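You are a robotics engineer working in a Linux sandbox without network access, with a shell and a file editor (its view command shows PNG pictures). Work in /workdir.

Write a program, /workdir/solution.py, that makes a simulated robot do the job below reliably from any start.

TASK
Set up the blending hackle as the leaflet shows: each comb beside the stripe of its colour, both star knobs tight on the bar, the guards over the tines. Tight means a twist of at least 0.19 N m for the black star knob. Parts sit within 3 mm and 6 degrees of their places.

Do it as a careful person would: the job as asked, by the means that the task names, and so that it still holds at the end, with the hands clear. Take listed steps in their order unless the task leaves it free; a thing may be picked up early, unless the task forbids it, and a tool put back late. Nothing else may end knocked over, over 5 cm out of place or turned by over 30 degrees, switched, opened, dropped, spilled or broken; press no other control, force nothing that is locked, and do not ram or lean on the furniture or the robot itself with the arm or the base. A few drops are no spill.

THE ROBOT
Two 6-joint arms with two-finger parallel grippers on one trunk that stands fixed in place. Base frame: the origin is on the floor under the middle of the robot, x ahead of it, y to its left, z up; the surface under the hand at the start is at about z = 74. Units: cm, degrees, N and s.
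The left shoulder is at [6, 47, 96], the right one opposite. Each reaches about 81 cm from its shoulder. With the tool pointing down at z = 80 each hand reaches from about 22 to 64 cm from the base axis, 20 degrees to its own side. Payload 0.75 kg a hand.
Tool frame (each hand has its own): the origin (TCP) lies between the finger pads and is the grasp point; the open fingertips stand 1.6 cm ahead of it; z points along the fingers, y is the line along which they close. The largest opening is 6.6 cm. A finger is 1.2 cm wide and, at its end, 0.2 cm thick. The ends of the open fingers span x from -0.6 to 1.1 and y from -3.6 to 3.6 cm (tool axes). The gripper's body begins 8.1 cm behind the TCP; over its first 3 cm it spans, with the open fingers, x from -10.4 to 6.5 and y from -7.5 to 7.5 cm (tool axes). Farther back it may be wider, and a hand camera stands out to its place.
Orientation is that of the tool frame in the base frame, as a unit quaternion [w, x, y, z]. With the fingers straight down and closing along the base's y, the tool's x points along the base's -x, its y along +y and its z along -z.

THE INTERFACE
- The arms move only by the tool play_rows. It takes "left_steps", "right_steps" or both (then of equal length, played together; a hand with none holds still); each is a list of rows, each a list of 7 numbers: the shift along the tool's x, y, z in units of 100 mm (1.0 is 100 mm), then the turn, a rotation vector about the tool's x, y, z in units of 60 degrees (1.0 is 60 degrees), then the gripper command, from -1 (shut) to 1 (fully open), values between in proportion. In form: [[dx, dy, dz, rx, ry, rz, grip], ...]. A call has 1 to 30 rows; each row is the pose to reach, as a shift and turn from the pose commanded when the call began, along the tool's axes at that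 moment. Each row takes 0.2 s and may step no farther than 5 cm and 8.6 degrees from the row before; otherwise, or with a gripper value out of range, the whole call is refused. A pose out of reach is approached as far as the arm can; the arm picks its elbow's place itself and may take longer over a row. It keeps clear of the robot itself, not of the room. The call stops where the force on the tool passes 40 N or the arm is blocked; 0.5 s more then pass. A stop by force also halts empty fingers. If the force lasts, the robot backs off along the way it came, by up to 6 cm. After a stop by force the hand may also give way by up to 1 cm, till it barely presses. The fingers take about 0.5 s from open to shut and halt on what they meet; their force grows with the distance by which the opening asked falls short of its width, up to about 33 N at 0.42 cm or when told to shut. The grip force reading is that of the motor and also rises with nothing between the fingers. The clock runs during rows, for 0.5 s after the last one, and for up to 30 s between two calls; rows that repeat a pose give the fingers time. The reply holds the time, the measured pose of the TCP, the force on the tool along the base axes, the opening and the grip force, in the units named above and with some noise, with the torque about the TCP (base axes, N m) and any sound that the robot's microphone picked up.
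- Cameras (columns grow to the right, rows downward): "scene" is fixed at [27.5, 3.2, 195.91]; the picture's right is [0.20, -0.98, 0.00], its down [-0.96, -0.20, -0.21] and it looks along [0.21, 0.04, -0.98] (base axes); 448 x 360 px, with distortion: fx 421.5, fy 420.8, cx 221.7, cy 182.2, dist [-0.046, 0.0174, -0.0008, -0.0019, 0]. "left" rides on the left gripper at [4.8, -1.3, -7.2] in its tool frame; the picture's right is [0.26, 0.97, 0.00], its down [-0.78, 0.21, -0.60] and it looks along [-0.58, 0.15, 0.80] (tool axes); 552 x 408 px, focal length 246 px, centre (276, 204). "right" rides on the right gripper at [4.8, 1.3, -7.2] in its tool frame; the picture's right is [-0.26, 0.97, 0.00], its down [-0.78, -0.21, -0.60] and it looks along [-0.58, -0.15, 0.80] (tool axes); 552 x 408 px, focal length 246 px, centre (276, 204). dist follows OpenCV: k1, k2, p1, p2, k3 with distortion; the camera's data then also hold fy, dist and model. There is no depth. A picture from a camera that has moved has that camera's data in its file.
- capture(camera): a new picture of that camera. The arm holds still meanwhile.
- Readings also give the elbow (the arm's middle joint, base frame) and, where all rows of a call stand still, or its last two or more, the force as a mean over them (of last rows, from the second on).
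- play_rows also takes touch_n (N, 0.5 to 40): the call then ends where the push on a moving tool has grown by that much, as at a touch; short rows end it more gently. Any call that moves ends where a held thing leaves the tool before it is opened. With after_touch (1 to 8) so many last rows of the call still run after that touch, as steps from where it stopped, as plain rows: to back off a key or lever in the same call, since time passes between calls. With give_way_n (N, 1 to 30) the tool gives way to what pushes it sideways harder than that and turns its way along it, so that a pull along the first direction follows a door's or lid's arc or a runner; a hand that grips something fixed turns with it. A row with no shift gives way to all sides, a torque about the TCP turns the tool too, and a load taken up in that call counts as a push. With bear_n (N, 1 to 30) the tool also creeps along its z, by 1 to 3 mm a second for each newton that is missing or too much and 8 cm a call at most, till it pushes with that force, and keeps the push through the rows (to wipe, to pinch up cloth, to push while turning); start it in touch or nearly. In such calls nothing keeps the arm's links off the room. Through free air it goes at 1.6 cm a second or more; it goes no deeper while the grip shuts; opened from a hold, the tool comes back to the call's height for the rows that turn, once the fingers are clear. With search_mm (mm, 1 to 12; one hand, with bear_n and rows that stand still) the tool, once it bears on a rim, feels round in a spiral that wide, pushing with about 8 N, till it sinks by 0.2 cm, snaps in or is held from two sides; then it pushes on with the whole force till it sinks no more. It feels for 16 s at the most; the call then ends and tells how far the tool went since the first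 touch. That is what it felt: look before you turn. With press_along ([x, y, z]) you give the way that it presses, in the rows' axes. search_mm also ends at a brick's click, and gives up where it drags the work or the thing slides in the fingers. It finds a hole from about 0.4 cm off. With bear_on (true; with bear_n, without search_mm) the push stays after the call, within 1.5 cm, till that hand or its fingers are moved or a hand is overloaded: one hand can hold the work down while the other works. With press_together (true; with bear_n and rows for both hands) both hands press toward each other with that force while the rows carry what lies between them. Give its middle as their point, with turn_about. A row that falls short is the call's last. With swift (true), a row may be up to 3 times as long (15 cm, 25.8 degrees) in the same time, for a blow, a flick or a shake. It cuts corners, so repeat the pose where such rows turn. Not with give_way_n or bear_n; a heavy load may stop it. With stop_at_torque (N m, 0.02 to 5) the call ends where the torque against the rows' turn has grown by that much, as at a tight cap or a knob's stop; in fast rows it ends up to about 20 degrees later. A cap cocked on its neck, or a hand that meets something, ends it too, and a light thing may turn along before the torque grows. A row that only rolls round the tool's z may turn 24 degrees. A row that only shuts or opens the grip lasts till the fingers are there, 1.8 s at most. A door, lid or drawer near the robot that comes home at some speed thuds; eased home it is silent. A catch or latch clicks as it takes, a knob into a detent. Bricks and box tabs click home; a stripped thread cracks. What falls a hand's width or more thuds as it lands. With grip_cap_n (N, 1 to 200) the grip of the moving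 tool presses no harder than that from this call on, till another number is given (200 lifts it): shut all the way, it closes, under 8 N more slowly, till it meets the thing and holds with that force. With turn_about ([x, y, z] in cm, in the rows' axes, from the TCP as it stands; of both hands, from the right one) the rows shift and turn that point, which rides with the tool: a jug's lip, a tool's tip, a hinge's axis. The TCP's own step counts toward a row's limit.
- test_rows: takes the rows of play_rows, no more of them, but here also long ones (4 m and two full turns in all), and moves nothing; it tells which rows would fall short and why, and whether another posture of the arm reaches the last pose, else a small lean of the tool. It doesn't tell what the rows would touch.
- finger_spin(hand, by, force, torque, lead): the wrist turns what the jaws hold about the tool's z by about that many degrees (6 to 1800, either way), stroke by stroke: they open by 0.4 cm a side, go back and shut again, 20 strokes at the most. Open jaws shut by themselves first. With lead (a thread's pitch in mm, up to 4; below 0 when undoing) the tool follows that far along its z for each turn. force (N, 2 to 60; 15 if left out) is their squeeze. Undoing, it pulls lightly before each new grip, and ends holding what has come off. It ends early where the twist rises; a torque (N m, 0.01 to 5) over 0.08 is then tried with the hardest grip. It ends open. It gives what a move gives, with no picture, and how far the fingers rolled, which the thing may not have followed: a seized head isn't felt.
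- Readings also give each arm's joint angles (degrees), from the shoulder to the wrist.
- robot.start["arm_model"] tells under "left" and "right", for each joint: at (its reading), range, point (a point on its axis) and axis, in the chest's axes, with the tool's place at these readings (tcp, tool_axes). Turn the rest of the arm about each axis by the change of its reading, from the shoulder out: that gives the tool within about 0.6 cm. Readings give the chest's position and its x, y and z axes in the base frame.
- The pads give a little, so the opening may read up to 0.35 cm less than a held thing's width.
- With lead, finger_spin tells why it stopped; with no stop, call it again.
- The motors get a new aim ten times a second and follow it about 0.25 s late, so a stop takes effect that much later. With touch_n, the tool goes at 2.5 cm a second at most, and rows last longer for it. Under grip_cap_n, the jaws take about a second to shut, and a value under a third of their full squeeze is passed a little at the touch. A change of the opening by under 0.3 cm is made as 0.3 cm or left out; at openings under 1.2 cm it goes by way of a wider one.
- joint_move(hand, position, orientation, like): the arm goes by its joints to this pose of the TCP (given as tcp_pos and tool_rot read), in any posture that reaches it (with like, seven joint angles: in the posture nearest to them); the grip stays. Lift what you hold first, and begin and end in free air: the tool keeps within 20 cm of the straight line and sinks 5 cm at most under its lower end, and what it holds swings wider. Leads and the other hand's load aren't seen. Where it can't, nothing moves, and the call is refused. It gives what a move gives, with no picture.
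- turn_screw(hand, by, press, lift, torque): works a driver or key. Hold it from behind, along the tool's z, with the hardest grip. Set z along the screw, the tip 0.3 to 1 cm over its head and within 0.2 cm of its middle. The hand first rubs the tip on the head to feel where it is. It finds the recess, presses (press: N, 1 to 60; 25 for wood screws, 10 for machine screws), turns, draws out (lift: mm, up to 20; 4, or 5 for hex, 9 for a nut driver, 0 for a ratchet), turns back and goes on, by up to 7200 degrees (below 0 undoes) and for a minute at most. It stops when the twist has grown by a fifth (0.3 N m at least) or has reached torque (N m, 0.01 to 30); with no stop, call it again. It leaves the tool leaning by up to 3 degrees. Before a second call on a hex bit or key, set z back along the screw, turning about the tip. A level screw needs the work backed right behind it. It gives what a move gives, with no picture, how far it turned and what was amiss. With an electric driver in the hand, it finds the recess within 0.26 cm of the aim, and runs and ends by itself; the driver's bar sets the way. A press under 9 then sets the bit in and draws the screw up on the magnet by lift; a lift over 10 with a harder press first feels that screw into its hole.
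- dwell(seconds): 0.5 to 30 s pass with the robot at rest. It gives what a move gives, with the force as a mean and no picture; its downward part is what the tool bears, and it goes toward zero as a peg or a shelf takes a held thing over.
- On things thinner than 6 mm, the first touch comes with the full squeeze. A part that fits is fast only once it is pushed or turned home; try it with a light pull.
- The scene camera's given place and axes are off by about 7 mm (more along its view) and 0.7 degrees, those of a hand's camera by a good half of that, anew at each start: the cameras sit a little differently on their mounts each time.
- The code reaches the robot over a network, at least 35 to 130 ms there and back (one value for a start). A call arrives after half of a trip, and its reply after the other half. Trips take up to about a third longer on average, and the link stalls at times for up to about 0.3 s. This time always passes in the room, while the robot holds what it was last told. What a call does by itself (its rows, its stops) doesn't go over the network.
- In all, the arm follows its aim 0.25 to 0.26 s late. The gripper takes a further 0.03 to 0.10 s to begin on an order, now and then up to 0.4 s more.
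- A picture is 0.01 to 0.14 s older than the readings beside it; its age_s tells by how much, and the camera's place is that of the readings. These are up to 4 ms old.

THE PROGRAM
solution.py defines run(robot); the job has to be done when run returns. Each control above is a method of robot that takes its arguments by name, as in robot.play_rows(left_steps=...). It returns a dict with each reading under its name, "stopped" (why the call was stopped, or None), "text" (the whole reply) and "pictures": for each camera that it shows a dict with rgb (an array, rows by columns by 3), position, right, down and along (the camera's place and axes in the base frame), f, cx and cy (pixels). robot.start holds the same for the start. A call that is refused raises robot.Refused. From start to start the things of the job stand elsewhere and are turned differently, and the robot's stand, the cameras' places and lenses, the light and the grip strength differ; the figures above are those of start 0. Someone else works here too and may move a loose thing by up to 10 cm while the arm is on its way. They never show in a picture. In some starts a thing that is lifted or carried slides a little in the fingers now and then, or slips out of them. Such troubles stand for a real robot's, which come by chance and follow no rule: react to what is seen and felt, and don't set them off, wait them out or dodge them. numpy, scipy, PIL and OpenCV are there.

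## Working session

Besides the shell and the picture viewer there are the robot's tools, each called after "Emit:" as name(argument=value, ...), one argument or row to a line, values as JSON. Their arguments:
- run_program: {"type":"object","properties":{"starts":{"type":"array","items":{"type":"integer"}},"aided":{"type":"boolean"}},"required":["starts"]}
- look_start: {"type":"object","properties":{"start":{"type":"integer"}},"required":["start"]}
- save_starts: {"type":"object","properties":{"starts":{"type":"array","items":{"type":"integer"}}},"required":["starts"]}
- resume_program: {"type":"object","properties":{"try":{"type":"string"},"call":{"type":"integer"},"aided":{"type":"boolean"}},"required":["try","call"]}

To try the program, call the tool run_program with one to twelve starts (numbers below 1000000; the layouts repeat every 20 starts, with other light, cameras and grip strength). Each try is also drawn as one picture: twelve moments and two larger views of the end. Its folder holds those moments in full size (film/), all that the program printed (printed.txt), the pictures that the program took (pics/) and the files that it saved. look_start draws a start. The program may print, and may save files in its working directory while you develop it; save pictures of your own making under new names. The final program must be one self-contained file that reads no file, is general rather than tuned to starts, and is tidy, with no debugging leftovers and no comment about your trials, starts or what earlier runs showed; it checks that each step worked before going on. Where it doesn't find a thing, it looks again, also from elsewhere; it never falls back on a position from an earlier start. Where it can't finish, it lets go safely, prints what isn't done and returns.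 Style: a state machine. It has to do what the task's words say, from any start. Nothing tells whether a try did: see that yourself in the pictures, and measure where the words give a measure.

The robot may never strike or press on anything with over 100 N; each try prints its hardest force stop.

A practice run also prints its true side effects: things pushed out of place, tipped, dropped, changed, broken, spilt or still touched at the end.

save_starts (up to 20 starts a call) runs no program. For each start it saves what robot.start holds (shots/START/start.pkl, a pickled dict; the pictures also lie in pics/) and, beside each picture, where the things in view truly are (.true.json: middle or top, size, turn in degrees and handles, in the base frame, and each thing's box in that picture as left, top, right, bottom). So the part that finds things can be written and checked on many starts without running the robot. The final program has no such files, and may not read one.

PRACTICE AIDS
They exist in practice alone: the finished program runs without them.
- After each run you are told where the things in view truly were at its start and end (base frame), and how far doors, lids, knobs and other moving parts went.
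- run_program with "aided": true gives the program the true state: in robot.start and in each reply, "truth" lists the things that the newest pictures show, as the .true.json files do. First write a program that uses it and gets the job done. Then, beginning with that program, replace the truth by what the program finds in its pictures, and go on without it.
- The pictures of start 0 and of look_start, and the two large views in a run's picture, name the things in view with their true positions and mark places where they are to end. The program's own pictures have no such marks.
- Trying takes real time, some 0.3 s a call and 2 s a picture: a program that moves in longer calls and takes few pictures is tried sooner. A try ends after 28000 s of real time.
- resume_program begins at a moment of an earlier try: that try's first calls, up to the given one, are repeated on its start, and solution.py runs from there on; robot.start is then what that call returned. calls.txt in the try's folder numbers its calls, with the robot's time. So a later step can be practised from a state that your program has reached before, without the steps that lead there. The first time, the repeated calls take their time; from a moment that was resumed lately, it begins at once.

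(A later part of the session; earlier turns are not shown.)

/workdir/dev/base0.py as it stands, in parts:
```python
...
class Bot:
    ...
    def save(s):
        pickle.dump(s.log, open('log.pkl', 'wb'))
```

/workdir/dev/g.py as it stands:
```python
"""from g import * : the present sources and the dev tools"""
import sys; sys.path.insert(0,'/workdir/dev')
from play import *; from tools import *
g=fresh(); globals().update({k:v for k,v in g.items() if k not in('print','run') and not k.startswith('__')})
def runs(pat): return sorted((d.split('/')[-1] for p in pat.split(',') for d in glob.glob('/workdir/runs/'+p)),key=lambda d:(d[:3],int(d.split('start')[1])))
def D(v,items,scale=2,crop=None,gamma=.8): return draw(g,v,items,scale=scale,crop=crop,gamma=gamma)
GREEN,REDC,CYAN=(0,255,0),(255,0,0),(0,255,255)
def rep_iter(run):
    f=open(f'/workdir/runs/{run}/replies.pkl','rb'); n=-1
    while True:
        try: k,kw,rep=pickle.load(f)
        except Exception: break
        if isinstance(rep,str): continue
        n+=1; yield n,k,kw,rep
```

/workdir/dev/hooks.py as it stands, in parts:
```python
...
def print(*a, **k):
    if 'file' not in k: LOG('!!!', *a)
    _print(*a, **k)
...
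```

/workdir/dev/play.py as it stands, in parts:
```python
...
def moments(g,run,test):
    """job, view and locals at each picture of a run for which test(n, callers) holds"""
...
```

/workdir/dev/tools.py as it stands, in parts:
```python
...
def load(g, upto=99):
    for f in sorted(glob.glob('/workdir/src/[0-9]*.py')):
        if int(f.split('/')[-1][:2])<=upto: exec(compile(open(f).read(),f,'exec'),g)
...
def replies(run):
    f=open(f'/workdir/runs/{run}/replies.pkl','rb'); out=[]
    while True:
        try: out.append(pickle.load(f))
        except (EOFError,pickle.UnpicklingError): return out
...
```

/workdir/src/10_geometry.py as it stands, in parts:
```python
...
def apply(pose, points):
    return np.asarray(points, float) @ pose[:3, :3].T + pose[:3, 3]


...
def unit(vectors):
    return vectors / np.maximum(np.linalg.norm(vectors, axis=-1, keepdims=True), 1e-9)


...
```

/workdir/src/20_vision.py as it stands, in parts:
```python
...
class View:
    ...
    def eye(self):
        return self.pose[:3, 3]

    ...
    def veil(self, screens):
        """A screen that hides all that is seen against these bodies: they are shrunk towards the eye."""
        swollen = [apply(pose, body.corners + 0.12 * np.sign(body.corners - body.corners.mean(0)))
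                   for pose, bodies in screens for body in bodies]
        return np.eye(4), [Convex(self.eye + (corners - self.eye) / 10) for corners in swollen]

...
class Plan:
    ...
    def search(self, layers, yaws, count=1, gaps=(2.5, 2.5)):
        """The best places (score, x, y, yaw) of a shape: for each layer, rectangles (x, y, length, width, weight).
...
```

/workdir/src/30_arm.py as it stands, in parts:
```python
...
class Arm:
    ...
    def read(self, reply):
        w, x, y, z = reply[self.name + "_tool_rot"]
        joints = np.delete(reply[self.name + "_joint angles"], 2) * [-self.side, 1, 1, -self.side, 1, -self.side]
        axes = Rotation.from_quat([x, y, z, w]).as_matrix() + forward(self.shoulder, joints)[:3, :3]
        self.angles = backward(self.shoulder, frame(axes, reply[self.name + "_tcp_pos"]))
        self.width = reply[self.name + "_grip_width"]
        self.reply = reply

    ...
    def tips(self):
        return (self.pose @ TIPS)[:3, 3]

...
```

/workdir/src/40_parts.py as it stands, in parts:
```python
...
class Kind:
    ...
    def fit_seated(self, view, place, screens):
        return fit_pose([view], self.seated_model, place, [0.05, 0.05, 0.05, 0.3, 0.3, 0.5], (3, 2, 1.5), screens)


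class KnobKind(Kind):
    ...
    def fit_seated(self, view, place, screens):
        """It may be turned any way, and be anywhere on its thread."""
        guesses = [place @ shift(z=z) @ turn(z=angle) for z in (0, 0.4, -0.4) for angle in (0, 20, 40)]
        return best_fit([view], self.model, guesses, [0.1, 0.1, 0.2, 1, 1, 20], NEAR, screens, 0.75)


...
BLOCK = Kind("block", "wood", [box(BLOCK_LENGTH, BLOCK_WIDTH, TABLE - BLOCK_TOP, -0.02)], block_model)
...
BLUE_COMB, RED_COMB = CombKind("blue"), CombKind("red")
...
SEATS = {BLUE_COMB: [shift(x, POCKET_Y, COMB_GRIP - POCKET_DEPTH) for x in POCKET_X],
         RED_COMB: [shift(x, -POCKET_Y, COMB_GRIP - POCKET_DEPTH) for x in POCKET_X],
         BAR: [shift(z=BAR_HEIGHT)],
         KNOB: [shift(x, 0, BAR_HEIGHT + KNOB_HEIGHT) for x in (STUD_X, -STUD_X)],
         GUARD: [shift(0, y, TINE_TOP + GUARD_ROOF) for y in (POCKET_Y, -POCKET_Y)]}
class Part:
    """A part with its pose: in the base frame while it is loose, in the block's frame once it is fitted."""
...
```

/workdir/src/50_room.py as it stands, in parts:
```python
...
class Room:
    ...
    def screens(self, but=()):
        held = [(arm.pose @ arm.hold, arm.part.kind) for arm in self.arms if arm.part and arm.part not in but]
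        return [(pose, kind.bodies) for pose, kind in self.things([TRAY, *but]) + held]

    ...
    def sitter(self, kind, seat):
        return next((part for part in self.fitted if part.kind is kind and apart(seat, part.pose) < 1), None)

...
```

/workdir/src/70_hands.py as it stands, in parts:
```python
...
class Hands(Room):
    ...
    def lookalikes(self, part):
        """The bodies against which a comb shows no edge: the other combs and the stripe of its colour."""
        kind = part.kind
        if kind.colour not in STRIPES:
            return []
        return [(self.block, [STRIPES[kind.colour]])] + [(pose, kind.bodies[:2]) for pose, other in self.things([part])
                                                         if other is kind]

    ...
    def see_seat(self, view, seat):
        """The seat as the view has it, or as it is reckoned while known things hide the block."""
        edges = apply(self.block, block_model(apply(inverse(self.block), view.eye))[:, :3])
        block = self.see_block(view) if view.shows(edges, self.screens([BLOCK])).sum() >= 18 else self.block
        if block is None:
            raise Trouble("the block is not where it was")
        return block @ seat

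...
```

```bash
cd /workdir && awk '/=== GUARD/{f=1} f' runs/040_start400/log.txt | awk '/=== SURVEY #998/{exit} 1' | grep -E "===|!!!|FOLLOW|grip|ADJUST|CONFIRM guard|SOUND|STOP" | grep -v CHOOSE | cut -c1-150 | sed 's/  */ /g' | tail -92 | head -80
```

```text
=== GUARD #867 t1565 real 2125
!!! guard: the guard lies otherwise than it seemed
=== GUARD #869 t1570 real 2133
!!! guard: the guard lies otherwise than it seemed
=== GUARD #871 t1578 real 2140
 #874 grip r 3.6 -> 3.59 0.0
 #876 grip r 0.0 -> 2.52 31.3
 #893 grip l 0.0 -> 1.48 30.9
 #894 grip r 6.6 -> 6.59 0.0
 #916 grip l 2.3 -> 2.29 0.0
 seated #919l share 0.94 n 116 CONFIRM guard True shares [0.94] views 1 [-0.1 -0.32 -0.06 10.09 -0.03 -0.11]
=== ADJUST #919 t1656 real 2219
 follow #921l share 0.97 n 105 FOLLOW roll -10.0 moved [ 0.09 0.04 0.12 0. -0.23 -0.02] tips [-0.08 -0.33 0.56]
 #928 grip l 2.7 -> 2.7 0.1
 #929 grip l 3.1 -> 3.11 0.0
 follow #930l share 0.98 n 103 FOLLOW roll -10.0 moved [-0.01 -0.01 -0.13 0. 0.1 -0.06] tips [ 0.05 -0.09 -0.88]
 #931 grip l 1.9 -> 1.89 0.0
 #932 grip l 3.1 -> 3.11 0.0
 seated #935l share 0.93 n 156 CONFIRM guard True shares [0.93] views 1 [ 0.12 0.22 -0.05 -7.06 -0.21 0.16]
 adjust ADJUST way -1 leads [-0.04 0.02] now x 0.12 roll -7.0
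=== ADJUST #935 t1674 real 2232
 follow #937l share 0.98 n 104 FOLLOW roll -7.0 moved [ 0.03 0. -0.03 -0. -0.03 -0.14] tips [-0.11 -0.26 0.72]
 #942 grip l 2.7 -> 2.7 0.0
 #943 grip l 3.1 -> 3.11 0.0
 follow #944l share 0.97 n 102 FOLLOW roll -7.0 moved [-0.01 0. 0.03 0. 0.17 0.11] tips [-0.01 -0.18 -1.21]
 #945 grip l 1.9 -> 1.89 0.2
 #946 grip l 3.1 -> 3.11 0.0
 seated #949l share 0.99 n 153 CONFIRM guard True shares [0.99] views 1 [ 0.13 -0.11 -0.07 7.54 -0.16 -0.05]
 adjust ADJUST way -1 leads [-0.04 -0.04] now x 0.13 roll 7.5
=== ADJUST #949 t1689 real 2244
 follow #951l share 0.92 n 81 FOLLOW roll 7.5 moved [ 0.06 0.02 -0.04 0. -0.18 0.03] tips [-0.2 0.04 0.61]
 #956 grip l 2.7 -> 2.7 0.0
 #957 grip l 3.1 -> 3.11 0.0
 follow #958l share 0.96 n 81 FOLLOW roll 7.5 moved [-0.09 0.01 0.11 -0. 0.52 -0.2 ] tips [ 0.17 0.26 -1.25]
 #959 grip l 2.2 -> 2.18 0.0
 #960 grip l 3.1 -> 3.11 0.1
 seated #963l share 0.98 n 162 CONFIRM guard True shares [0.98] views 1 [ 0.11 0.23 -0.04 -7.48 -0.1 -0.16]
 adjust ADJUST way 1 leads [-0.11 -0.04] now x 0.11 roll -7.5
=== ADJUST #963 t1705 real 2258
 follow #965l share 1.00 n 106 FOLLOW roll -7.5 moved [ 0.04 0.03 -0.04 0. -0.03 -0.06] tips [-0.18 -0.33 0.47]
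 #972 grip l 2.7 -> 2.7 0.0
 #973 grip l 3.1 -> 3.11 0.1
 follow #974l share 0.97 n 102 FOLLOW roll -7.5 moved [ 0.02 -0.01 0.01 0. 0.03 -0.03] tips [ 0.03 -0.07 -0.82]
 #975 grip l 1.8 -> 1.81 0.1
 #976 grip l 3.1 -> 3.11 0.0
 seated #979l share 1.00 n 154 CONFIRM guard True shares [1.] views 1 [ 0.12 -0.12 -0.05 7.09 -0.25 0.09]
 adjust ADJUST way -1 leads [-0.11 -0.11] now x 0.12 roll 7.1
=== ADJUST #979 t1723 real 2270
 follow #981l share 0.98 n 86 FOLLOW roll 7.1 moved [ 0.06 0.04 -0.09 -0. -0.23 0.09] tips [-0.15 0.06 0.45]
 #988 grip l 2.7 -> 2.7 0.0
 #989 grip l 3.1 -> 3.11 0.0
 follow #990l share 0.90 n 76 FOLLOW roll 7.1 moved [ 0.01 -0.01 0.01 0. 0.01 -0.01] tips [ 0.17 0.13 -0.74]
 #991 grip l 2.1 -> 2.11 0.1
 #992 grip l 3.1 -> 3.11 0.0
 seated #995l share 0.92 n 99 CONFIRM guard True shares [0.92] views 1 [ 0.1 0.14 0. -3.11 -0.05 0.15]
 adjust ADJUST way 1 leads [-0.13 -0.11] now x 0.10 roll -3.1
=== GUARD #995 t1741 real 2285
!!! guard: the guard on its side is not where it was
=== RECOVER #998 t1748 real 2293
```

```bash
cd /workdir && cat > tmp/adj.py <<'E'
import re,glob,sys
import numpy as np
for d in sorted(glob.glob('runs/04[0-9]_*')+glob.glob('runs/03[3-5]_*')):
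    t=open(d+'/log.txt').read()
    for blk in t.split('=== ')[1:]:
        if not blk.startswith('ADJUST'): continue
        f=re.findall(r'FOLLOW roll (\S+) moved \[(.*?)\] tips \[(.*?)\]',blk); a=re.search(r'ADJUST way (\S+) leads \[(.*?)\] now x (\S+) roll (\S+)',blk); g=re.findall(r'grip \w (\S+) -> (\S+)',blk)
        if not a or len(f)<2: continue
        way=int(a[1]); tips=np.array(f[1][2].split(),float); w=float(g[2][1]); mv=np.array(f[1][1].split(),float)
        reach=way*tips[1]-(w-1.6)/2
        print(d[5:],'way %2d before %5.1f after %5.1f  beyond %.2f depth %.2f w %.2f reach %.2f  moved %.2f'%(way,way*float(f[0][0]),way*float(a[4]),way*tips[1],tips[2],w,reach,way*mv[1]))
E
python tmp/adj.py
```

```text
033_start300 way  1 before   9.1 after  -1.0  beyond 0.26 depth -1.00 w 2.19 reach -0.03  moved -0.01
033_start301 way  1 before   3.6 after   3.5  beyond 0.15 depth -1.05 w 2.00 reach -0.05  moved -0.03
033_start301 way  1 before   3.9 after  -1.3  beyond 0.46 depth -0.74 w 2.56 reach -0.02  moved 0.07
033_start302 way  1 before  10.8 after   6.9  beyond 0.14 depth -1.17 w 2.00 reach -0.06  moved 0.00
033_start302 way  1 before   6.9 after   1.1  beyond 0.26 depth -1.23 w 2.10 reach 0.01  moved -0.02
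033_start302 way  1 before   7.3 after   2.2  beyond 0.02 depth -0.94 w 1.74 reach -0.05  moved 0.01
033_start303 way  1 before   4.0 after   3.0  beyond 0.18 depth -1.16 w 2.08 reach -0.06  moved -0.01
033_start310 way  1 before   3.5 after   0.9  beyond 0.20 depth -0.80 w 2.12 reach -0.06  moved -0.01
033_start314 way -1 before   4.3 after  -2.2  beyond 0.21 depth -0.97 w 2.09 reach -0.03  moved -0.01
033_start314 way -1 before   6.0 after  -4.7  beyond 0.31 depth -0.78 w 2.31 reach -0.04  moved 0.02
033_start314 way  1 before   4.7 after  -1.4  beyond 0.23 depth -0.89 w 2.09 reach -0.01  moved -0.01
033_start315 way  1 before  10.8 after   8.5  beyond 0.28 depth -1.06 w 2.28 reach -0.06  moved -0.03
033_start315 way  1 before   8.5 after   4.5  beyond 0.17 depth -1.06 w 1.88 reach 0.03  moved -0.03
033_start315 way  1 before   4.5 after   1.1  beyond 0.15 depth -0.83 w 1.80 reach 0.05  moved 0.01
033_start317 way  1 before   7.4 after   2.9  beyond 0.12 depth -0.86 w 1.89 reach -0.02  moved 0.00
033_start317 way  1 before   3.6 after   2.6  beyond 0.20 depth -0.90 w 2.06 reach -0.03  moved -0.00
033_start317 way  1 before   4.3 after  -0.6  beyond 0.31 depth -1.15 w 2.16 reach 0.03  moved 0.00
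033_start317 way  1 before   4.1 after  -9.9  beyond 0.10 depth -1.07 w 1.87 reach -0.04  moved 0.04
033_start317 way -1 before   9.9 after   7.6  beyond 0.32 depth -0.82 w 2.36 reach -0.06  moved 0.03
033_start317 way -1 before   7.6 after  -6.8  beyond 0.22 depth -0.80 w 1.98 reach 0.03  moved 0.08
033_start317 way  1 before   6.8 after   7.1  beyond -0.10 depth -0.53 w 1.68 reach -0.14  moved 0.03
033_start317 way  1 before   7.1 after   7.7  beyond -0.07 depth -0.83 w 1.59 reach -0.07  moved -0.02
033_start317 way  1 before   7.7 after   1.7  beyond 0.08 depth -0.84 w 1.80 reach -0.02  moved 0.00
035_start312 way  1 before   3.5 after   0.3  beyond 0.23 depth -0.93 w 2.17 reach -0.05  moved -0.02
035_start312 way -1 before   6.5 after   7.0  beyond 0.23 depth -1.13 w 2.09 reach -0.01  moved -0.02
035_start312 way -1 before   7.0 after  -8.2  beyond 0.18 depth -1.12 w 1.90 reach 0.03  moved -0.00
035_start312 way  1 before   8.2 after  -0.3  beyond 0.17 depth -0.68 w 2.01 reach -0.03  moved 0.03
040_start400 way -1 before  10.0 after   7.0  beyond 0.09 depth -0.88 w 1.89 reach -0.05  moved 0.01
040_start400 way -1 before   7.0 after  -7.5  beyond 0.18 depth -1.21 w 1.89 reach 0.04  moved -0.00
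040_start400 way  1 before   7.5 after  -7.5  beyond 0.26 depth -1.25 w 2.18 reach -0.03  moved 0.01
040_start400 way -1 before   7.5 after  -7.1  beyond 0.07 depth -0.82 w 1.81 reach -0.03  moved 0.01
040_start400 way  1 before   7.1 after  -3.1  beyond 0.13 depth -0.74 w 2.11 reach -0.12  moved -0.01
040_start400 way -1 before   3.6 after   3.2  beyond 0.14 depth -1.22 w 2.11 reach -0.11  moved -0.04
040_start400 way -1 before   4.4 after   4.9  beyond 0.32 depth -0.98 w 2.41 reach -0.09  moved 0.02
040_start400 way -1 before   4.9 after   0.7  beyond 0.17 depth -1.43 w 2.00 reach -0.03  moved 0.05
040_start400 way  1 before   6.0 after   6.0  beyond 0.36 depth -1.17 w 2.41 reach -0.05  moved 0.02
040_start400 way  1 before   6.0 after   5.7  beyond 0.31 depth -1.07 w 2.18 reach 0.02  moved 0.01
040_start400 way  1 before   5.7 after   1.3  beyond 0.11 depth -1.18 w 1.70 reach 0.06  moved 0.00
040_start405 way -1 before   3.7 after   1.4  beyond 0.14 depth -0.96 w 2.01 reach -0.06  moved 0.02
040_start405 way -1 before   4.9 after   0.5  beyond 0.10 depth -0.73 w 1.90 reach -0.05  moved 0.04
040_start406 way -1 before   6.0 after   0.8  beyond 0.20 depth -0.94 w 2.05 reach -0.02  moved -0.02
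040_start407 way  1 before   4.2 after   0.2  beyond 0.15 depth -0.93 w 1.97 reach -0.03  moved -0.01
040_start408 way  1 before   5.5 after   0.7  beyond 0.08 depth -0.81 w 1.81 reach -0.02  moved -0.01
040_start408 way -1 before   3.9 after  -9.8  beyond 0.32 depth -0.75 w 2.30 reach -0.03  moved 0.05
040_start408 way  1 before   9.8 after   2.2  beyond 0.03 depth -1.14 w 1.69 reach -0.01  moved 0.03
040_start409 way -1 before   5.5 after   0.4  beyond 0.30 depth -1.13 w 2.29 reach -0.04  moved 0.02
040_start411 way  1 before   6.1 after   0.5  beyond 0.10 depth -1.04 w 1.88 reach -0.04  moved -0.02
040_start412 way -1 before   5.9 after   6.3  beyond 0.20 depth -1.06 w 2.08 reach -0.04  moved 0.00
040_start412 way -1 before   6.3 after   4.5  beyond 0.23 depth -0.96 w 2.08 reach -0.01  moved 0.02
040_start412 way -1 before   4.5 after   1.9  beyond 0.19 depth -1.05 w 1.89 reach 0.05  moved -0.00
040_start413 way  1 before   8.4 after   7.0  beyond 0.26 depth -1.08 w 2.19 reach -0.03  moved -0.03
040_start413 way  1 before   7.0 after  -3.3  beyond 0.17 depth -0.95 w 1.89 reach 0.03  moved 0.00
040_start416 way  1 before   3.9 after   2.2  beyond 0.20 depth -1.14 w 2.11 reach -0.05  moved -0.03
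040_start419 way  1 before   9.3 after   0.0  beyond 0.16 depth -0.89 w 1.95 reach -0.01  moved -0.01
```

```bash
cd /workdir && grep -E '^===|^!!!|sight|LOWER|CONFIRM|STOP|SOUND' runs/040_start418/log.txt | grep -v CHOOSE | sed 's/  */ /g; s/ real.*//' | cut -c1-150 | tail -n +22 | head -110; grep -n "def veil" -A12 src/20_vision.py
```

```text
 sight #157l share 0.98 n 61 blue comb [41.46 21.53 81.07] yaw 149 tilt 2 off [ 0. -0.14 0.03 1.31 0.01 0.02]
 lower LOWER blue comb attempt 2 [ 0.11 -0.07 -0.12]
 seated #187l share 0.94 n 62 CONFIRM blue comb True shares [0.94] views 1 [ 0. -0.03 -0. -0.08 0.02 0.18]
=== COMB #187 t319
 sight #189l share 0.95 n 36 blue comb [57.74 24.49 80.92] yaw 95 tilt 11 off [ 2.36 -0.07 -0.62 -0.88 10.83 -4.71]
 sight #191l share 0.96 n 52 blue comb [58.02 24.24 80.53] yaw 95 tilt 11 off [-0.2 -0.24 -0.43 1.85 -0.25 -0.02]
 lower LOWER blue comb attempt 0 [ 0.05 0.03 -0.13]
 seated #207l share 0.84 n 56 CONFIRM blue comb True shares [0.84] views 1 [ 0.13 -0.04 -0.04 -0.12 -0.4 0.27]
=== COMB #207 t351
 sight #209l share 0.88 n 50 blue comb [66.25 39.5 80.76] yaw 105 tilt 1 off [-0.21 0.22 -0.59 0.73 0.06 1.61]
 lower LOWER blue comb attempt 0 [-0.01 -0.09 -0.11]
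 seated #225l share 0.96 n 65 CONFIRM blue comb True shares [0.96] views 1 [-0.01 0.02 0. 0.08 0.03 0.15]
=== COMB #225 t380
 sight #227l share 0.99 n 67 red comb [41.77 32.51 80.9 ] yaw 111 tilt 1 off [-0.21 -0.08 -0.32 0.69 0.11 0.79]
 lower LOWER red comb attempt 0 [ 0.11 -0.16 0.17]
 seated #249l share 0.76 n 51 CONFIRM red comb True shares [0.76] views 1 [-0.03 -0.05 0.01 -0.15 0.1 0.14]
=== COMB #249 t413
 sight #251l share 0.95 n 55 red comb [55.73 37.27 81.29] yaw 69 tilt 1 off [ 0.02 0.12 0.1 -0.93 -0.01 1.32]
 lower LOWER red comb attempt 0 [ 0.05 -0.06 0.04]
 seated #268l share 0.87 n 59 CONFIRM red comb True shares [0.87] views 1 [ 0.05 0.01 0.01 0.03 -0.14 0.13]
=== COMB #268 t446
 sight #270l share 0.94 n 44 red comb [52.74 25.64 81.21] yaw 88 tilt 12 off [ 1.42 -0.13 -0.1 -0.01 11.88 -2.9 ]
 sight #272l share 0.95 n 55 red comb [52.77 25.43 81.12] yaw 88 tilt 12 off [-0.18 -0.05 -0.13 0.56 -0.25 0.36]
 lower LOWER red comb attempt 10 [-0.14 0.28 1.76]
!!! comb: the red comb does not go into its place
=== RECOVER #355 t534
=== SURVEY #360 t544
 seated #381l share 0.00 n 1 CONFIRM red comb False shares [0. 0.] views 2 [ 0. -0. -0. -0. -0. 0.]
 seated #381l share 0.00 n 0 CONFIRM red comb False shares [0. 0.] views 2 [ 0. 0. -0. 0. 0. 0.]
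 seated #384r share 0.96 n 53 CONFIRM red comb True shares [0.74 0.67 0.96] views 3 [ 0.04 0.02 0.01 0.08 -0.09 -0.02]
 seated #379l share 0.86 n 30 CONFIRM red comb True shares [0.86] views 3 [-0. 0.03 -0. 0.1 0.01 0.1 ]
 seated #387l share 0.88 n 45 CONFIRM blue comb True shares [0.88] views 1 [ 0.02 0. -0.01 0. -0.05 0.04]
 seated #389l share 0.57 n 26 CONFIRM blue comb False shares [0.55 0.57] views 2 [-0.01 0.05 0.04 0.16 0.04 0.01]
 seated #392r share 0.44 n 28 CONFIRM blue comb False shares [0.62 0.44] views 3 [ 0. -0. 0. -0.02 -0.01 0.1 ]
 seated #396r share 0.81 n 58 CONFIRM blue comb True shares [0.6 0.73 0.81] views 5 [ 0. 0.02 -0. 0.04 -0.01 0.15]
=== COMB #396 t609
 sight #398r share 0.69 n 22 blue comb [41.22 -5.13 83.41] yaw 89 tilt 14 off [ 0.32 -0.1 0.07 -1.6 -13.96 -6.45]
!!! comb: something is in the right hand's way
=== RECOVER #407 t639
!!! recover: something is in the right hand's way
=== RECOVER #411 t650
=== SURVEY #411 t650
 seated #430l share 0.96 n 69 CONFIRM blue comb True shares [0.96] views 1 [ 0. -0.02 0. -0.02 -0.01 -0.05]
 seated #432l share 0.23 n 10 CONFIRM blue comb False shares [0.38 0.23] views 2 [-0.01 0.01 -0.01 0.04 0.02 -0.01]
 seated #432l share 0.00 n 0 CONFIRM blue comb False shares [0.17 0. ] views 2 [0. 0. 0. 0. 0. 0.]
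 seated #435r share 0.68 n 45 CONFIRM blue comb False shares [0. 0.68] views 3 [ 0.02 0.02 0.01 0.06 -0.06 0.06]
=== COMB #435 t691
 sight #437r share 0.93 n 28 blue comb [40.98 -8.22 83.69] yaw 94 tilt 1 off [-0.95 -0.27 0.26 1.26 0.4 5.04]
!!! comb: something is in the right hand's way
=== RECOVER #446 t721
=== SURVEY #452 t736
 seated #471l share 1.00 n 68 CONFIRM blue comb True shares [1.] views 1 [-0. -0.02 -0. -0.06 0.02 -0.05]
 seated #473l share 0.25 n 11 CONFIRM blue comb False shares [0.57 0.25] views 2 [-0.01 -0.01 -0. -0.03 0.02 -0.05]
 seated #476r share 0.00 n 0 CONFIRM blue comb False shares [0. 0.] views 3 [0. 0. 0. 0. 0. 0.]
 seated #476r share 0.00 n 11 CONFIRM blue comb False shares [0. 0.] views 3 [ 0.01 0.01 0.01 0.04 -0.03 0.04]
=== COMB #476 t778
 sight #478r share 0.00 n 1 blue comb [ 39.12 -52.22 83.03] yaw -132 tilt 13 off [ -1.56 -0.71 0.27 -0.71 -12.97 4.04]
!!! comb: the blue comb is not where it was
=== RECOVER #478 t791
=== SURVEY #478 t791
 seated #497l share 0.97 n 68 CONFIRM blue comb True shares [0.97] views 1 [ 0.01 -0.02 0. -0.06 -0.02 0. ]
 seated #499l share 0.31 n 14 CONFIRM blue comb False shares [0.47 0.31] views 2 [-0.01 -0.01 -0. -0.04 0.04 -0.07]
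 seated #499l share 0.00 n 0 CONFIRM blue comb False shares [0. 0.] views 2 [0. 0. 0. 0. 0. 0.]
 seated #502r share 0.00 n 21 CONFIRM blue comb False shares [0. 0.] views 3 [ 0.03 0.02 0.01 0.06 -0.08 -0.02]
=== COMB #502 t832
 sight #504r share 0.00 n 1 blue comb [ 38.21 -54.9 82.62] yaw -158 tilt 0 off [ 0.33 0.76 -0. 0.24 -0.05 -29.82]
!!! comb: the blue comb is not where it was
=== RECOVER #504 t845
=== SURVEY #504 t845
 seated #523l share 1.00 n 68 CONFIRM blue comb True shares [1.] views 1 [-0. -0.02 0. -0.07 0.01 0.17]
 seated #525l share 0.25 n 11 CONFIRM blue comb False shares [0.67 0.25] views 2 [ 0. 0.02 -0. 0.06 -0.02 -0.05]
 seated #525l share 0.00 n 0 CONFIRM blue comb False shares [0. 0.] views 2 [-0. 0. -0. 0. -0. -0.]
 seated #528r share 0.00 n 19 CONFIRM blue comb False shares [0. 0.] views 3 [-0.01 0.01 -0. 0.02 0.02 -0.02]
=== COMB #528 t886
 sight #530r share 0.97 n 59 blue comb [ 43.85 -50.43 80.61] yaw 93 tilt 1 off [ 0.11 -0.02 -0.34 0.69 -0.12 -0.01]
!!! comb: something is in the right hand's way
=== RECOVER #539 t918
=== SURVEY #545 t936
 seated #564l share 1.00 n 68 CONFIRM blue comb True shares [1.] views 1 [-0. -0.02 0. -0.08 0.02 0.04]
 seated #566l share 0.36 n 16 CONFIRM blue comb False shares [0.1 0.36] views 2 [ 0.01 0.01 0. 0.02 -0.04 -0.07]
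 seated #566l share 0.00 n 0 CONFIRM blue comb False shares [0. 0.] views 2 [0. 0. 0. 0. 0. 0.]
 seated #569r share 0.00 n 23 CONFIRM blue comb False shares [0. 0.] views 3 [ 0. 0.01 0. 0.05 -0. -0.04]
=== COMB #569 t976
 sight #571r share 0.95 n 58 blue comb [ 43.95 -50.67 80.4 ] yaw 94 tilt 0 off [-0.05 0.05 -0.23 0.05 -0.14 0.3 ]
!!! comb: something is in the right hand's way
=== RECOVER #580 t1008
!!! recover: something is in the right hand's way
=== RECOVER #584 t1022
70:    def veil(self, screens):
71-        """A screen that hides all that is seen against these bodies: they are shrunk towards the eye."""
72-        swollen = [apply(pose, body.corners + 0.12 * np.sign(body.corners - body.corners.mean(0)))
73-                   for pose, bodies in screens for body in bodies]
74-        return np.eye(4), [Convex(self.eye + (corners - self.eye) / 10) for corners in swollen]
75-
76-    def cover(self, screens):
77-        """A mask of the pixels that these bodies cover."""
78-        mask = np.zeros(self.rgb.shape[:2], np.uint8)
79-        for pose, bodies in screens:
80-            for body in bodies:
81-                pixels = self.project(apply(pose, body.corners))
82-                pixels = pixels[pixels[:, 0] > -1e4]
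```

```bash
cd /workdir && awk '/=== COMB #396/,/=== SURVEY #411/' runs/040_start418/log.txt | sed 's/  */ /g' | cut -c1-210; echo ......; awk '/=== COMB #528/,/=== SURVEY #545/' runs/040_start418/log.txt | sed 's/  */ /g' | cut -c1-210; grep -n "^def drive" -A48 src/30_arm.py
```

```text
=== COMB #396 t609 real 717
 #397 t618 r rows 4 tip [41.01 -5.07 87.68] miss [-0.1 -0.09 0.01] lean 6 w 4.0 F [-0.3, -0.9, 3.5] 
 sight #398r share 0.69 n 22 blue comb [41.22 -5.13 83.41] yaw 89 tilt 14 off [ 0.32 -0.1 0.07 -1.6 -13.96 -6.45]
 #399 grip r 1.6 -> 1.6 0.0
 #400 t623 r rows 11 tip [41.34 -5.08 83.45] miss [0.11 0.01 0.17] lean 8 w 1.6 F [0.6, 0.9, 4.1] 
 #401 grip r 0.0 -> 0.19 32.9
 #402 t626 r rows 5 tip [40.94 -4.95 85.95] miss [-0.04 -0.05 -0.39] lean 8 w 0.14 F [1.7, 2.7, -5.2] 
 see_held #403r share 0.77 n 50 blue comb moved [-0.09 0.01 -0.01 0.22 1.55 -0.12]
 #405 t636 r rows 40 tip [40.32 -0.42 94.4 ] miss [ 0.1 -0.11 -0.09] lean 7 w 0.14 F [3.4, 4.4, 1.6] 
 see_held #406r share 0.78 n 28 blue comb moved [0. 0. 0. 0. 0. 0.]
 see_block #406r share 0.99 n 246 [38.63 -1.89 77.6 ] yaw -86 tilt 0 surprise 0 resid [ 0.02 -0.01 0.11 -0.17 -0.08 -0.01]
 aim #406r MISS [ 0.39 -0.17 10.86]
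!!! comb: something is in the right hand's way
=== RECOVER #407 t639 real 744
 #410 grip r 1.6 -> 1.54 0.1
!!! recover: something is in the right hand's way
=== RECOVER #411 t650 real 755
=== SURVEY #411 t650 real 755
......
=== COMB #528 t886 real 955
 #529 t899 r rows 20 tip [ 43.83 -49.83 85.38] miss [0.02 0.25 0.09] lean 6 w 3.97 F [1.9, -0.1, 3.4] 
 sight #530r share 0.97 n 59 blue comb [ 43.85 -50.43 80.61] yaw 93 tilt 1 off [ 0.11 -0.02 -0.34 0.69 -0.12 -0.01]
 #531 grip r 1.6 -> 1.57 0.1
 #532 t902 r rows 7 tip [ 43.92 -50.39 80.45] miss [ 0.08 0.04 -0.02] lean 6 w 1.57 F [1.6, 0.3, 3.1] 
 #533 grip r 0.0 -> 0.14 33.0
 #534 t905 r rows 5 tip [ 43.63 -50.39 83.31] miss [-0.27 0.02 -0.1 ] lean 6 w 0.14 F [-0.6, 0.4, -5.8] 
 see_held #535r share 0.97 n 76 blue comb moved [-0. 0.01 -0.06 0.2 0.31 -0.53]
 #537 t915 r rows 40 tip [40.44 -0.33 94.2 ] miss [ 0.23 -0.24 -0.26] lean 8 w 0.14 F [-10.3, -14.2, -3.0] 
 see_held #538r share 0.74 n 32 blue comb moved [0. 0. 0. 0. 0. 0.]
 see_block #538r share 0.98 n 244 [38.63 -1.93 77.6 ] yaw -86 tilt 0 surprise 0 resid [-0. -0.02 0.02 0.02 -0.08 -0.04]
 aim #538r MISS [ 0.48 -0.49 10.83]
!!! comb: something is in the right hand's way
=== RECOVER #539 t918 real 980
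 #541 t928 r rows 44 tip [ 43.38 -51.88 81.99] miss [-0.47 -1.45 -0.38] lean 9 w 0.14 F [1.7, 1.1, 3.0] 
 see_held #542r share 0.94 n 85 blue comb moved [0. 0. 0. 0. 0. 0.]
 #543 t932 r rows 10 tip [ 44.02 -50.48 81.15] miss [ 0.2 -0.21 0.28] lean 19 w 0.14 F [-2.2, -0.4, 11.6] push [-0.79 0.71 -2.48] twist 0.03
 #544 grip r 1.6 -> 1.54 0.0
 #545 t936 r rows 5 tip [ 43.86 -50.5 84.32] miss [-0.16 -0. -0.34] lean 19 w 1.54 F [1.2, -0.9, -6.3] 
=== SURVEY #545 t936 real 996
297:def drive(paths, free=True, push=None, may_stop=False, **options):
298-    """Leads arms along paths of joint angles, all at once. Tells whether they got through.
299-
300-    A free move is one that touches nothing; push is the force that the fingertips are to exert."""
301-    count = max(len(path) for path in paths.values())
302-    orders = {}
303-    for arm, path in paths.items():
304-        marks = np.linspace(len(path), 1, count)[::-1] - 1
305-        orders[arm] = [arm.aim] + arm.orders(np.transpose([np.interp(marks, range(len(path)), joint)
306-                                                           for joint in np.transpose(path)]), push)
307-    rows = []
308-    for index in range(count):
309-        steps = {arm: difference(*poses[index:index + 2]) for arm, poses in orders.items()}
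310-        parts = 1 + int(max(max(np.linalg.norm(step[:3]) / 4.7, np.linalg.norm(step[3:]) / 8.4)
311-                            for step in steps.values()))
312-        rows += [{arm: moved(orders[arm][index], step * k / parts) for arm, step in steps.items()}
313-                 for k in range(1, parts + 1)]
314-    done = all(play(rows[first:first + 30], may_stop, **options) for first in range(0, len(rows), 30))
315-    if done and free:
316-        for arm in paths:
317-            arm.settle()
318-    return done
319-
320-
321-def grip(arms, opening):
322-    for arm in arms:
323-        arm.opening = opening
324-    play([{arm: arm.aim for arm in arms}] * 2)
325-
326-
327-def play(rows, may_stop=False, **options):
328-    """Sends rows, each an order for the same arms, to the motors."""
329-    for arm in rows[0]:
330-        jaws = float(np.clip(2 * arm.opening / OPEN - 1, -1, 1))
331-        options[arm.name + "_steps"] = [(difference(arm.aim, row[arm]) / [10, 10, 10, 60, 60, 60]).tolist() + [jaws]
332-                                        for row in rows]
333-    reply = arm.robot.play_rows(**options)
334-    for arm, order in rows[-1].items():
335-        arm.read(reply)
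336-        arm.aim = order
337-        if reply["stopped"]:
338-            arm.resume()
339-    if reply["stopped"] and not may_stop:
340-        raise Trouble(f"the {arm.name} arm was stopped: {reply['stopped']}")
341-    return not reply["stopped"]
342-
343-
344-class Calibration:
345-    """A Kalman filter over both arms' error models and the places of the things that lie flat on the table."""
```

```bash
cd /workdir && sed -n 84,296p src/30_arm.py; python - <<'E'
import sys; sys.path.insert(0,'dev')
import pickle
f=open('runs/040_start418/replies.pkl','rb'); n=-1
while True:
    try: k,kw,rep=pickle.load(f)
    except Exception: break
    if isinstance(rep,str): continue
    n+=1
    if n in (405,407,409,411,537,539): print(n,k,len(kw.get('right_steps',[])),rep['right_tcp_pos'],rep['right_contact_force'],rep['right_joint angles'],rep['right_elbow'],rep['left_tcp_pos'],rep['text'][:200].replace('\n',' | '))
E
```

```text
class Trouble(Exception):
    """A step did not work."""


class Rethink(Trouble):
    """A part was seen to lie otherwise than the step had reckoned with."""


class Arm:
    """One arm. Its poses are those of the real fingers: the motor readings corrected by an error model."""

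    def __init__(self, robot, name):
        self.robot, self.name = robot, name
        self.side = 1 if name == "left" else -1
        self.shoulder = SHOULDER * [1, self.side, 1]
        self.errors = np.zeros(len(ERROR_SIGMA))
        self.mount = CAMERAS[name]
        self.gains = np.ones(3)
        self.opening = OPEN
        self.part = self.hold = self.taken = None  # what it holds; how that lies in it now, and did at first
        self.read(robot.start)
        self.resume()

    def read(self, reply):
        w, x, y, z = reply[self.name + "_tool_rot"]
        joints = np.delete(reply[self.name + "_joint angles"], 2) * [-self.side, 1, 1, -self.side, 1, -self.side]
        axes = Rotation.from_quat([x, y, z, w]).as_matrix() + forward(self.shoulder, joints)[:3, :3]
        self.angles = backward(self.shoulder, frame(axes, reply[self.name + "_tcp_pos"]))
        self.width = reply[self.name + "_grip_width"]
        self.reply = reply

    def pose_at(self, angles, errors=None):
        errors = self.errors if errors is None else errors
        wave = np.radians(2 * (angles[:3] - [-35 * self.side, 35, 70]))
        swing = errors[18:21] * np.sin(wave) + errors[21:24] * (np.cos(wave) - 1)
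        angles = angles + errors[12:18] + np.r_[swing, 0, 0, 0]
        base = moved(shift(*self.shoulder), errors[:6])
        return moved(base @ forward(np.zeros(3), angles, errors[24:26]), errors[6:12])

    @property
    def pose(self):
        return self.pose_at(self.angles)

    @property
    def tips(self):
        return (self.pose @ TIPS)[:3, 3]

    def solve(self, pose):
        """The joint angles that put the real fingers at this pose."""
        ideal = angles = backward(self.shoulder, pose)
        aim = pose
        for _ in range(3):
            aim = pose @ inverse(self.pose_at(angles)) @ forward(self.shoulder, angles)
            angles = backward(self.shoulder, aim)
        angles[5] = ideal[5] + wrap(angles[5] - ideal[5])
        return angles

    def reaches(self, pose):
        return in_range(self.solve(pose))

    def nearest(self, pose):
        """The pose, tipped about the fingertips towards the shoulder as far as the arm's length needs."""
        tips = (pose @ TIPS)[:3, 3]
        radial = flat(*tips, self.bearing(tips))
        for lean in range(40):
            tipped = radial @ turn(y=-lean) @ inverse(radial) @ pose
            if self.solve(tipped)[2] > JOINT_LOW[2] + 1:
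                break
        return tipped

    def swung(self, point, offset):
        """The pose, turned about the wrist so that a point of the tool shifts by a small offset."""
        wrist = apply(self.pose, [0, 0, -HAND])
        lever = apply(self.pose, point) - wrist
        return shift(*wrist) @ turn(*np.degrees(np.cross(lever, offset) / (lever @ lever))) @ shift(*-wrist) @ self.pose

    def bearing(self, point):
        return np.degrees(np.arctan2(point[1] - self.shoulder[1], point[0] - self.shoulder[0]))

    def distance(self, point):
        return np.linalg.norm(point[:2] - self.shoulder[:2])

    def slack(self, angles):
        """How far each joint sags under its order, and how far friction lets it trail."""
        lift, fore = np.radians([angles[1], angles[1] + angles[2]])
        load = 5.4 * np.sin(lift + 0.17) + 2.9 * np.sin(fore)
        return (np.array([0, 0.2 + 0.14 * load, 0.35, 0, 0, 0]),
                np.array([0.06, 0.16 + 0.095 * abs(load), 0.2, 0.06, 0.06, 0.06]))

    def levers(self, angles):
        """For each joint, its torque for a unit force on the fingertips along each of the base axes."""
        steps = np.r_[np.zeros((1, 6)), 1e-3 * np.eye(6)]
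        tips = [(forward(self.shoulder, angles + step) @ TIPS)[:3, 3] for step in steps]
        return np.degrees(np.array(tips[1:]) - tips[0]) * 10

    def order_for(self, angles, way, push=None):
        sag, trail = self.slack(angles)
        strain = 0 if push is None else self.levers(angles) @ push / STIFFNESS
        return forward(self.shoulder, angles - sag + way * trail + strain)

    def push(self):
        """The force of the fingertips, told by how far the joints stay from their orders."""
        sag, trail = self.slack(self.angles)
        strain = backward(self.shoulder, self.aim) + sag - self.way * trail - self.angles
        weight = 1 / (0.15 + 0.3 * trail[:5]) / STIFFNESS[:5]
        return np.linalg.lstsq(self.levers(self.angles)[:5] * weight[:, None],
                               (strain * STIFFNESS)[:5] * weight, rcond=None)[0]

    def twist(self):
        """The torque about the fingers' direction, in N m."""
        return abs(self.pose[:3, 2] @ self.reply[self.name + "_torque"])

    def resume(self):
        """Takes up from the readings after the robot has moved or stopped by itself."""
        self.way, self.drawn = np.zeros(6), False
        self.aim = self.order_for(self.angles, self.way)

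    def orders(self, path, push):
        """The orders that lead the joints along a path, each joint with the lead that its friction needs."""
        orders, before, turned = [], self.angles, self.angles[1]
        for angles in path:
            moving = np.abs(angles - before) > 0.04
            if moving[1] and (angles[1] - before[1]) * self.way[1] <= 0:
                turned = before[1]
            self.way = np.where(moving, np.sign(angles - before), self.way)
            before = np.where(moving, angles, before)
            orders.append(self.order_for(angles, self.way, push))
        self.drawn = abs(before[1] - turned) >= min(2.5, np.ptp(np.r_[self.angles[1], path[:, 1]]) / 2)
        return orders

    def settle(self):
        """Tells from the readings after a free move where the motors' aim really is.

        A shoulder that turned back at the very end may have stuck anywhere within its friction."""
        ways = [self.way] if self.drawn else [np.r_[self.way[0], way, self.way[2:]] for way in np.linspace(-1, 1, 9)]
        drifts = np.array([difference(self.aim, self.order_for(self.angles, way)) for way in ways])
        sizes = np.linalg.norm(drifts[:, :3], axis=1)
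        if sizes.min() > 1.6:
            raise Trouble(f"something is in the {self.name} hand's way")
        self.way = ways[sizes.argmin()]
        self.aim = moved(self.aim, drifts[sizes.argmin()] * (1.0 if sizes.min() > 0.5 else 0.6))

    def route(self, stations, speed=3.5, straight=True):
        """Joint angles for rows through the stations, at a speed in cm a row, slowing down at the end."""
        dense, last = [self.angles], self.pose
        for station in stations:
            step = difference(last, station)
            count = int(max(np.linalg.norm(step[:3]) / 2, np.linalg.norm(step[3:]) / 6)) + 1
            if straight:
                dense += [self.solve(moved(last, step * k / count)) for k in range(1, count + 1)]
            else:
                dense += list(np.linspace(dense[-1], self.solve(station), count + 1)[1:])
            last = station
        dense = np.array(dense)
        if not in_range(dense[-1], 3.5):
            raise Trouble(f"the {self.name} hand can't reach there")
        poses = [forward(self.shoulder, angles) for angles in dense]
        steps = np.array([difference(a, b) for a, b in zip(poses, poses[1:])])
        lengths = np.maximum(np.linalg.norm(steps[:, :3], axis=1), np.linalg.norm(steps[:, 3:], axis=1) / 2.2)
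        marks = np.r_[0, np.cumsum(np.maximum(lengths, 0.25 * np.abs(np.diff(dense, axis=0)).max(1)) + 1e-6)]
        stops, pace = [marks[-1]], min(speed, 0.12)
        while stops[-1] - pace > 0:
            stops.append(stops[-1] - pace)
            pace = min(speed, 2.5 * pace)
        return np.array([[np.interp(stop, marks, joint) for joint in dense.T] for stop in stops[::-1]])

    def go(self, *stations, speed=3.5, straight=True, **options):
        return drive({self: self.route(stations, speed, straight)}, **options)

    def feel(self):
        """Lets the robot feel round with the held part, pressing down, till that sinks.

        A search that runs out leaves the motors' aim unknown, so it is ended with a stop by touch."""
        down = -self.pose[2, :3]
        unknown = play([{self: self.aim}] * 2, True, bear_n=8, search_mm=4, press_along=down.tolist())
        self.resume()
        if unknown and self.go(shift(z=-2.5) @ self.pose, speed=0.2, free=False, may_stop=True, touch_n=1):
            raise Trouble(f"the {self.name} hand feels nothing under it")

    def view(self, picture=None):
        picture = picture or self.robot.capture(camera=self.name)["pictures"][self.name]
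        view = View(picture, self.pose @ self.mount, self.gains)
        view.arm, view.angles = self, self.angles
        view.screens = finger_screens(self.pose, self.width)
        return view

    def outlook(self, pose):
        """What the camera would have in sight with the open hand at this pose."""
        view = View(self.robot.start["pictures"][self.name], pose @ self.mount)
        view.screens = finger_screens(pose, OPEN)
        return view

    def balance(self, view):
        """Sets the camera's gains so that the table has its usual colour."""
        pixels = view.project(np.dstack([Plan((33, -45), (62, 45), 0.5).grid, np.full((58, 180), TABLE)]))
        colours = view.sample(cv2.blur(view.rgb, (5, 5)), pixels)[view.inside(pixels)] + 1
        logs = np.log(colours)
        warm, green = logs[:, 0] - logs[:, 2], logs[:, 1] - (logs[:, 0] + logs[:, 2]) / 2
        table = (np.abs(warm - 0.08) < 0.2) & (green > 0.06) & (colours[:, 1] > 60)
        if table.sum() > 200:
            change = np.array([132, 142, 127]) / np.median(colours[table], 0)
            self.gains = self.gains * change
            view.rgb, view.shades = np.minimum(view.rgb * change, 255 * self.gains.min()).astype(np.float32), {}

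    def find_fingers(self, picture):
        """Measures the camera's place on the gripper from the open fingers in its picture."""
        rows = finger_rows(self.width)
        fit = fit_pose([View(picture, CAMERAS[self.name])], lambda eye: rows, np.eye(4), [0.35] * 3 + [0.25] * 3,
                       (24, 24, 16, 10, 6, 4, 3, 2))
        self.mount = inverse(fit.pose) @ CAMERAS[self.name]
        return fit.share > 0.8


405 play_rows 10 [40.53, 0.07, 95.94] [3.4, 4.4, 1.6] [53.3, 47.9, 0.0, 34.3, 1.3, 90.9, -38.8] [21.69, -25.99, 111.7] [29.29, 34.81, 107.73] clock: 635.7 | left_tcp_pos: [29.29, 34.81, 107.73] | left_tool_rot: [0.101, 0.018, 0.995, -0.003] | left_contact_force: [1.2, -1.6, 0.5] | left_torque: [0.02, -0.06, 0.03] | left_grip_width: 6.59 | left_grip_for
407 play_rows 9 [39.98, 1.87, 89.37] [3.3, 9.2, 15.4] [54.7, 52.4, 0.0, 38.4, 1.4, 83.2, -40.9] [21.81, -24.61, 109.59] [29.29, 34.82, 107.74] clock: 638.8 | left_tcp_pos: [29.29, 34.82, 107.74] | left_tool_rot: [0.101, 0.018, 0.995, -0.003] | left_contact_force: [2.3, -1.4, 0.4] | left_torque: [0.01, -0.05, 0.04] | left_grip_width: 6.59 | left_grip_for
409 play_rows 4 [41.31, -51.71, 84.04] [1.9, -0.1, 3.6] [-7.3, 14.5, 0.0, 116.2, -0.6, 50.6, -95.2] [19.19, -48.7, 123.6] [29.28, 34.82, 107.75] clock: 647.1 | left_tcp_pos: [29.28, 34.82, 107.75] | left_tool_rot: [0.101, 0.018, 0.995, -0.003] | left_contact_force: [0.0, -1.6, 0.2] | left_torque: [-0.01, -0.03, 0.02] | left_grip_width: 6.59 | left_grip_fo
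411 play_rows 5 [40.3, -53.11, 87.31] [0.7, -0.2, -6.0] [-8.0, 10.1, 0.0, 115.0, -4.3, 57.4, -92.5] [17.02, -48.59, 124.51] [29.28, 34.82, 107.75] clock: 650.0 | left_tcp_pos: [29.28, 34.82, 107.75] | left_tool_rot: [0.101, 0.018, 0.995, -0.003] | left_contact_force: [1.4, 0.0, 0.5] | left_torque: [-0.04, -0.03, -0.02] | left_grip_width: 6.59 | left_grip_fo
537 play_rows 10 [40.66, 0.17, 95.77] [-10.3, -14.2, -3.0] [53.0, 47.6, 0.0, 35.2, 1.9, 89.8, -39.3] [21.68, -26.09, 111.8] [29.44, 34.9, 107.78] clock: 914.8 | left_tcp_pos: [29.44, 34.9, 107.78] | left_tool_rot: [0.098, 0.022, 0.995, -0.004] | left_contact_force: [1.1, -1.7, 0.5] | left_torque: [-0.04, 0.01, 0.05] | left_grip_width: 6.59 | left_grip_forc
539 play_rows 9 [40.21, 2.1, 89.63] [6.0, 10.6, 22.0] [54.4, 51.1, 0.0, 40.5, 2.1, 80.5, -40.1] [21.79, -25.01, 110.22] [29.43, 34.89, 107.8] clock: 918.2 | left_tcp_pos: [29.43, 34.89, 107.8] | left_tool_rot: [0.098, 0.022, 0.995, -0.004] | left_contact_force: [1.8, -0.5, 0.5] | left_torque: [-0.05, -0.03, -0.01] | left_grip_width: 6.59 | left_grip_fo
```

```bash
cd /workdir && grep -n "def moments" -A22 dev/*.py | cut -c1-200; cat tmp/g2.py | head -30; sed -n 1,69p src/20_vision.py | grep -n "def shows" -A16
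```

```text
dev/play.py:43:def moments(g,run,test):
dev/play.py-44-    """job, view and locals at each picture of a run for which test(n, callers) holds"""
dev/play.py-45-    R=_replies(run); first=index(run)[0][0]; off=0 if first<5 else states(run)[0][0]
dev/play.py-46-    for n,hand,chain,loc,z in index(run):
dev/play.py-47-        if not test(n,chain): continue
dev/play.py-48-        class Rb: start=R[0][2]; Refused=Exception
dev/play.py-49-        j=g['Job'](Rb); parts=g['_restore'](j,pickle.loads(zlib.decompress(z))); a=getattr(j,hand)
dev/play.py-50-        v=g['_view'](a,R[n-off][2]['pictures'][hand]); v.n=n; v.chain=chain
dev/play.py-51-        yield j,v,{**loc,'part':parts.get(loc.get('part'))}
dev/play.py-52-def job_at(g,run,n):
dev/play.py-53-    """the job as it stood when the state at call n began"""
dev/play.py-54-    R=tools.replies(run)[:1] if False else None
dev/play.py-55-    f=open(f'/workdir/runs/{run}/replies.pkl','rb'); st=pickle.load(f)[2]
dev/play.py-56-    class Rb: start=st; Refused=Exception
dev/play.py-57-    j=g['Job'](Rb); f=open(f'/workdir/runs/{run}/states.pkl','rb')
dev/play.py-58-    while True:
dev/play.py-59-        s=pickle.load(f)
dev/play.py-60-        if s[0]>=n: break
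dev/play.py-61-    g['_restore'](j,s[2]); return j
import sys; sys.path.insert(0,'/workdir/dev')
from g import *
# ratio of tipped to upright worth in all comb sights
import collections
R=[]
for run in runs('040*,033*'):
  for j,v,loc in moments(g,run,lambda n,c:c[0]=='sight' and 'comb' in c):
    p=loc['part']
    if p is None: continue
    k=p.kind; sc=j.screens([p]); sg=[1.5,1.5,.7,3,3,20]
    start=level(p.pose@shift(z=-6.25))@shift(z=6.25)
    a=best_fit([v],k.model,[start@x for x in k.variants[:3]],sg,WIDEST,sc,.9)
    if a.share<.7: print(run,v.n,'poor %.2f'%a.share); continue
    b=best_fit([v],k.model,[level(a.pose)@x for x in TIPPED],sg,NEAR,sc,1)
    R.append((b.worth()/a.worth(),a.share,run[-3:],v.n))
R.sort(reverse=True); print(len(R),[(round(a,2),round(b,2),c,d) for a,b,c,d in R[:10]])
59:    def shows(self, points, screens=()):
60-        """Which points lie in the picture with no known body before them."""
61-        shown = self.inside(self.project(points))
62-        for pose, bodies in [*self.screens, *screens]:
63-            back = inverse(pose)
64-            eye, local = apply(back, self.eye), apply(back, points)
65-            for body in bodies:
66-                enter, leave = body.pierce(eye, local)
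67-                shown &= ~((enter < leave) & (enter < 0.995) & (leave > 0))
68-        return shown
69-
```

```bash
cd /workdir && cat > tmp/v1.py <<'E'
import sys; sys.path.insert(0,'/workdir/dev')
from g import *
R=[]
for run in runs('040*'):
  for j,v,loc in moments(g,run,lambda n,c:c[0]=='seated' and c[1]=='review' and not(run.endswith('418') and n>396)):
    try: blk=j.see_seat(v,np.eye(4))
    except Exception: continue
    for kind in (BLUE_COMB,RED_COMB):
      for seat in SEATS[kind]:
        known=j.sitter(kind,seat); sc=j.screens([BLOCK,known,*j.loose])
        a=kind.fit_seated(v,blk@seat,sc)
        if unit(v.eye-apply(a.pose,kind.middle))[2]>=.95: continue
        p=known or Part(kind,seat)
        b=kind.fit_seated(v,blk@seat,[*sc,v.veil(j.lookalikes(p)[1:])])
        R.append((known is not None,a.share,a.expected,b.share,b.expected))
R=np.array(R); np.save('tmp/v1.npy',R)
for t in (1,0):
  for c in (1,3):
    m=(R[:,0]==t)&(R[:,c+1]>=25); print('known' if t else 'empty','veil' if c==3 else 'plain',m.sum(),np.percentile(R[m,c],[0,2,5,10,25,50,90,100]).round(2) if m.any() else '')
E
time python tmp/v1.py
```

```text
known plain 356 [0.   0.45 0.6  0.69 0.76 0.85 0.96 1.  ]
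known veil 270 [0.   0.58 0.67 0.73 0.83 0.91 1.   1.  ]
empty plain 58 [0.   0.   0.   0.   0.   0.   0.   0.87]
empty veil 55 [0. 0. 0. 0. 0. 0. 0. 0.]
real	0m39.265s
user	0m37.467s
sys	0m1.419s
```

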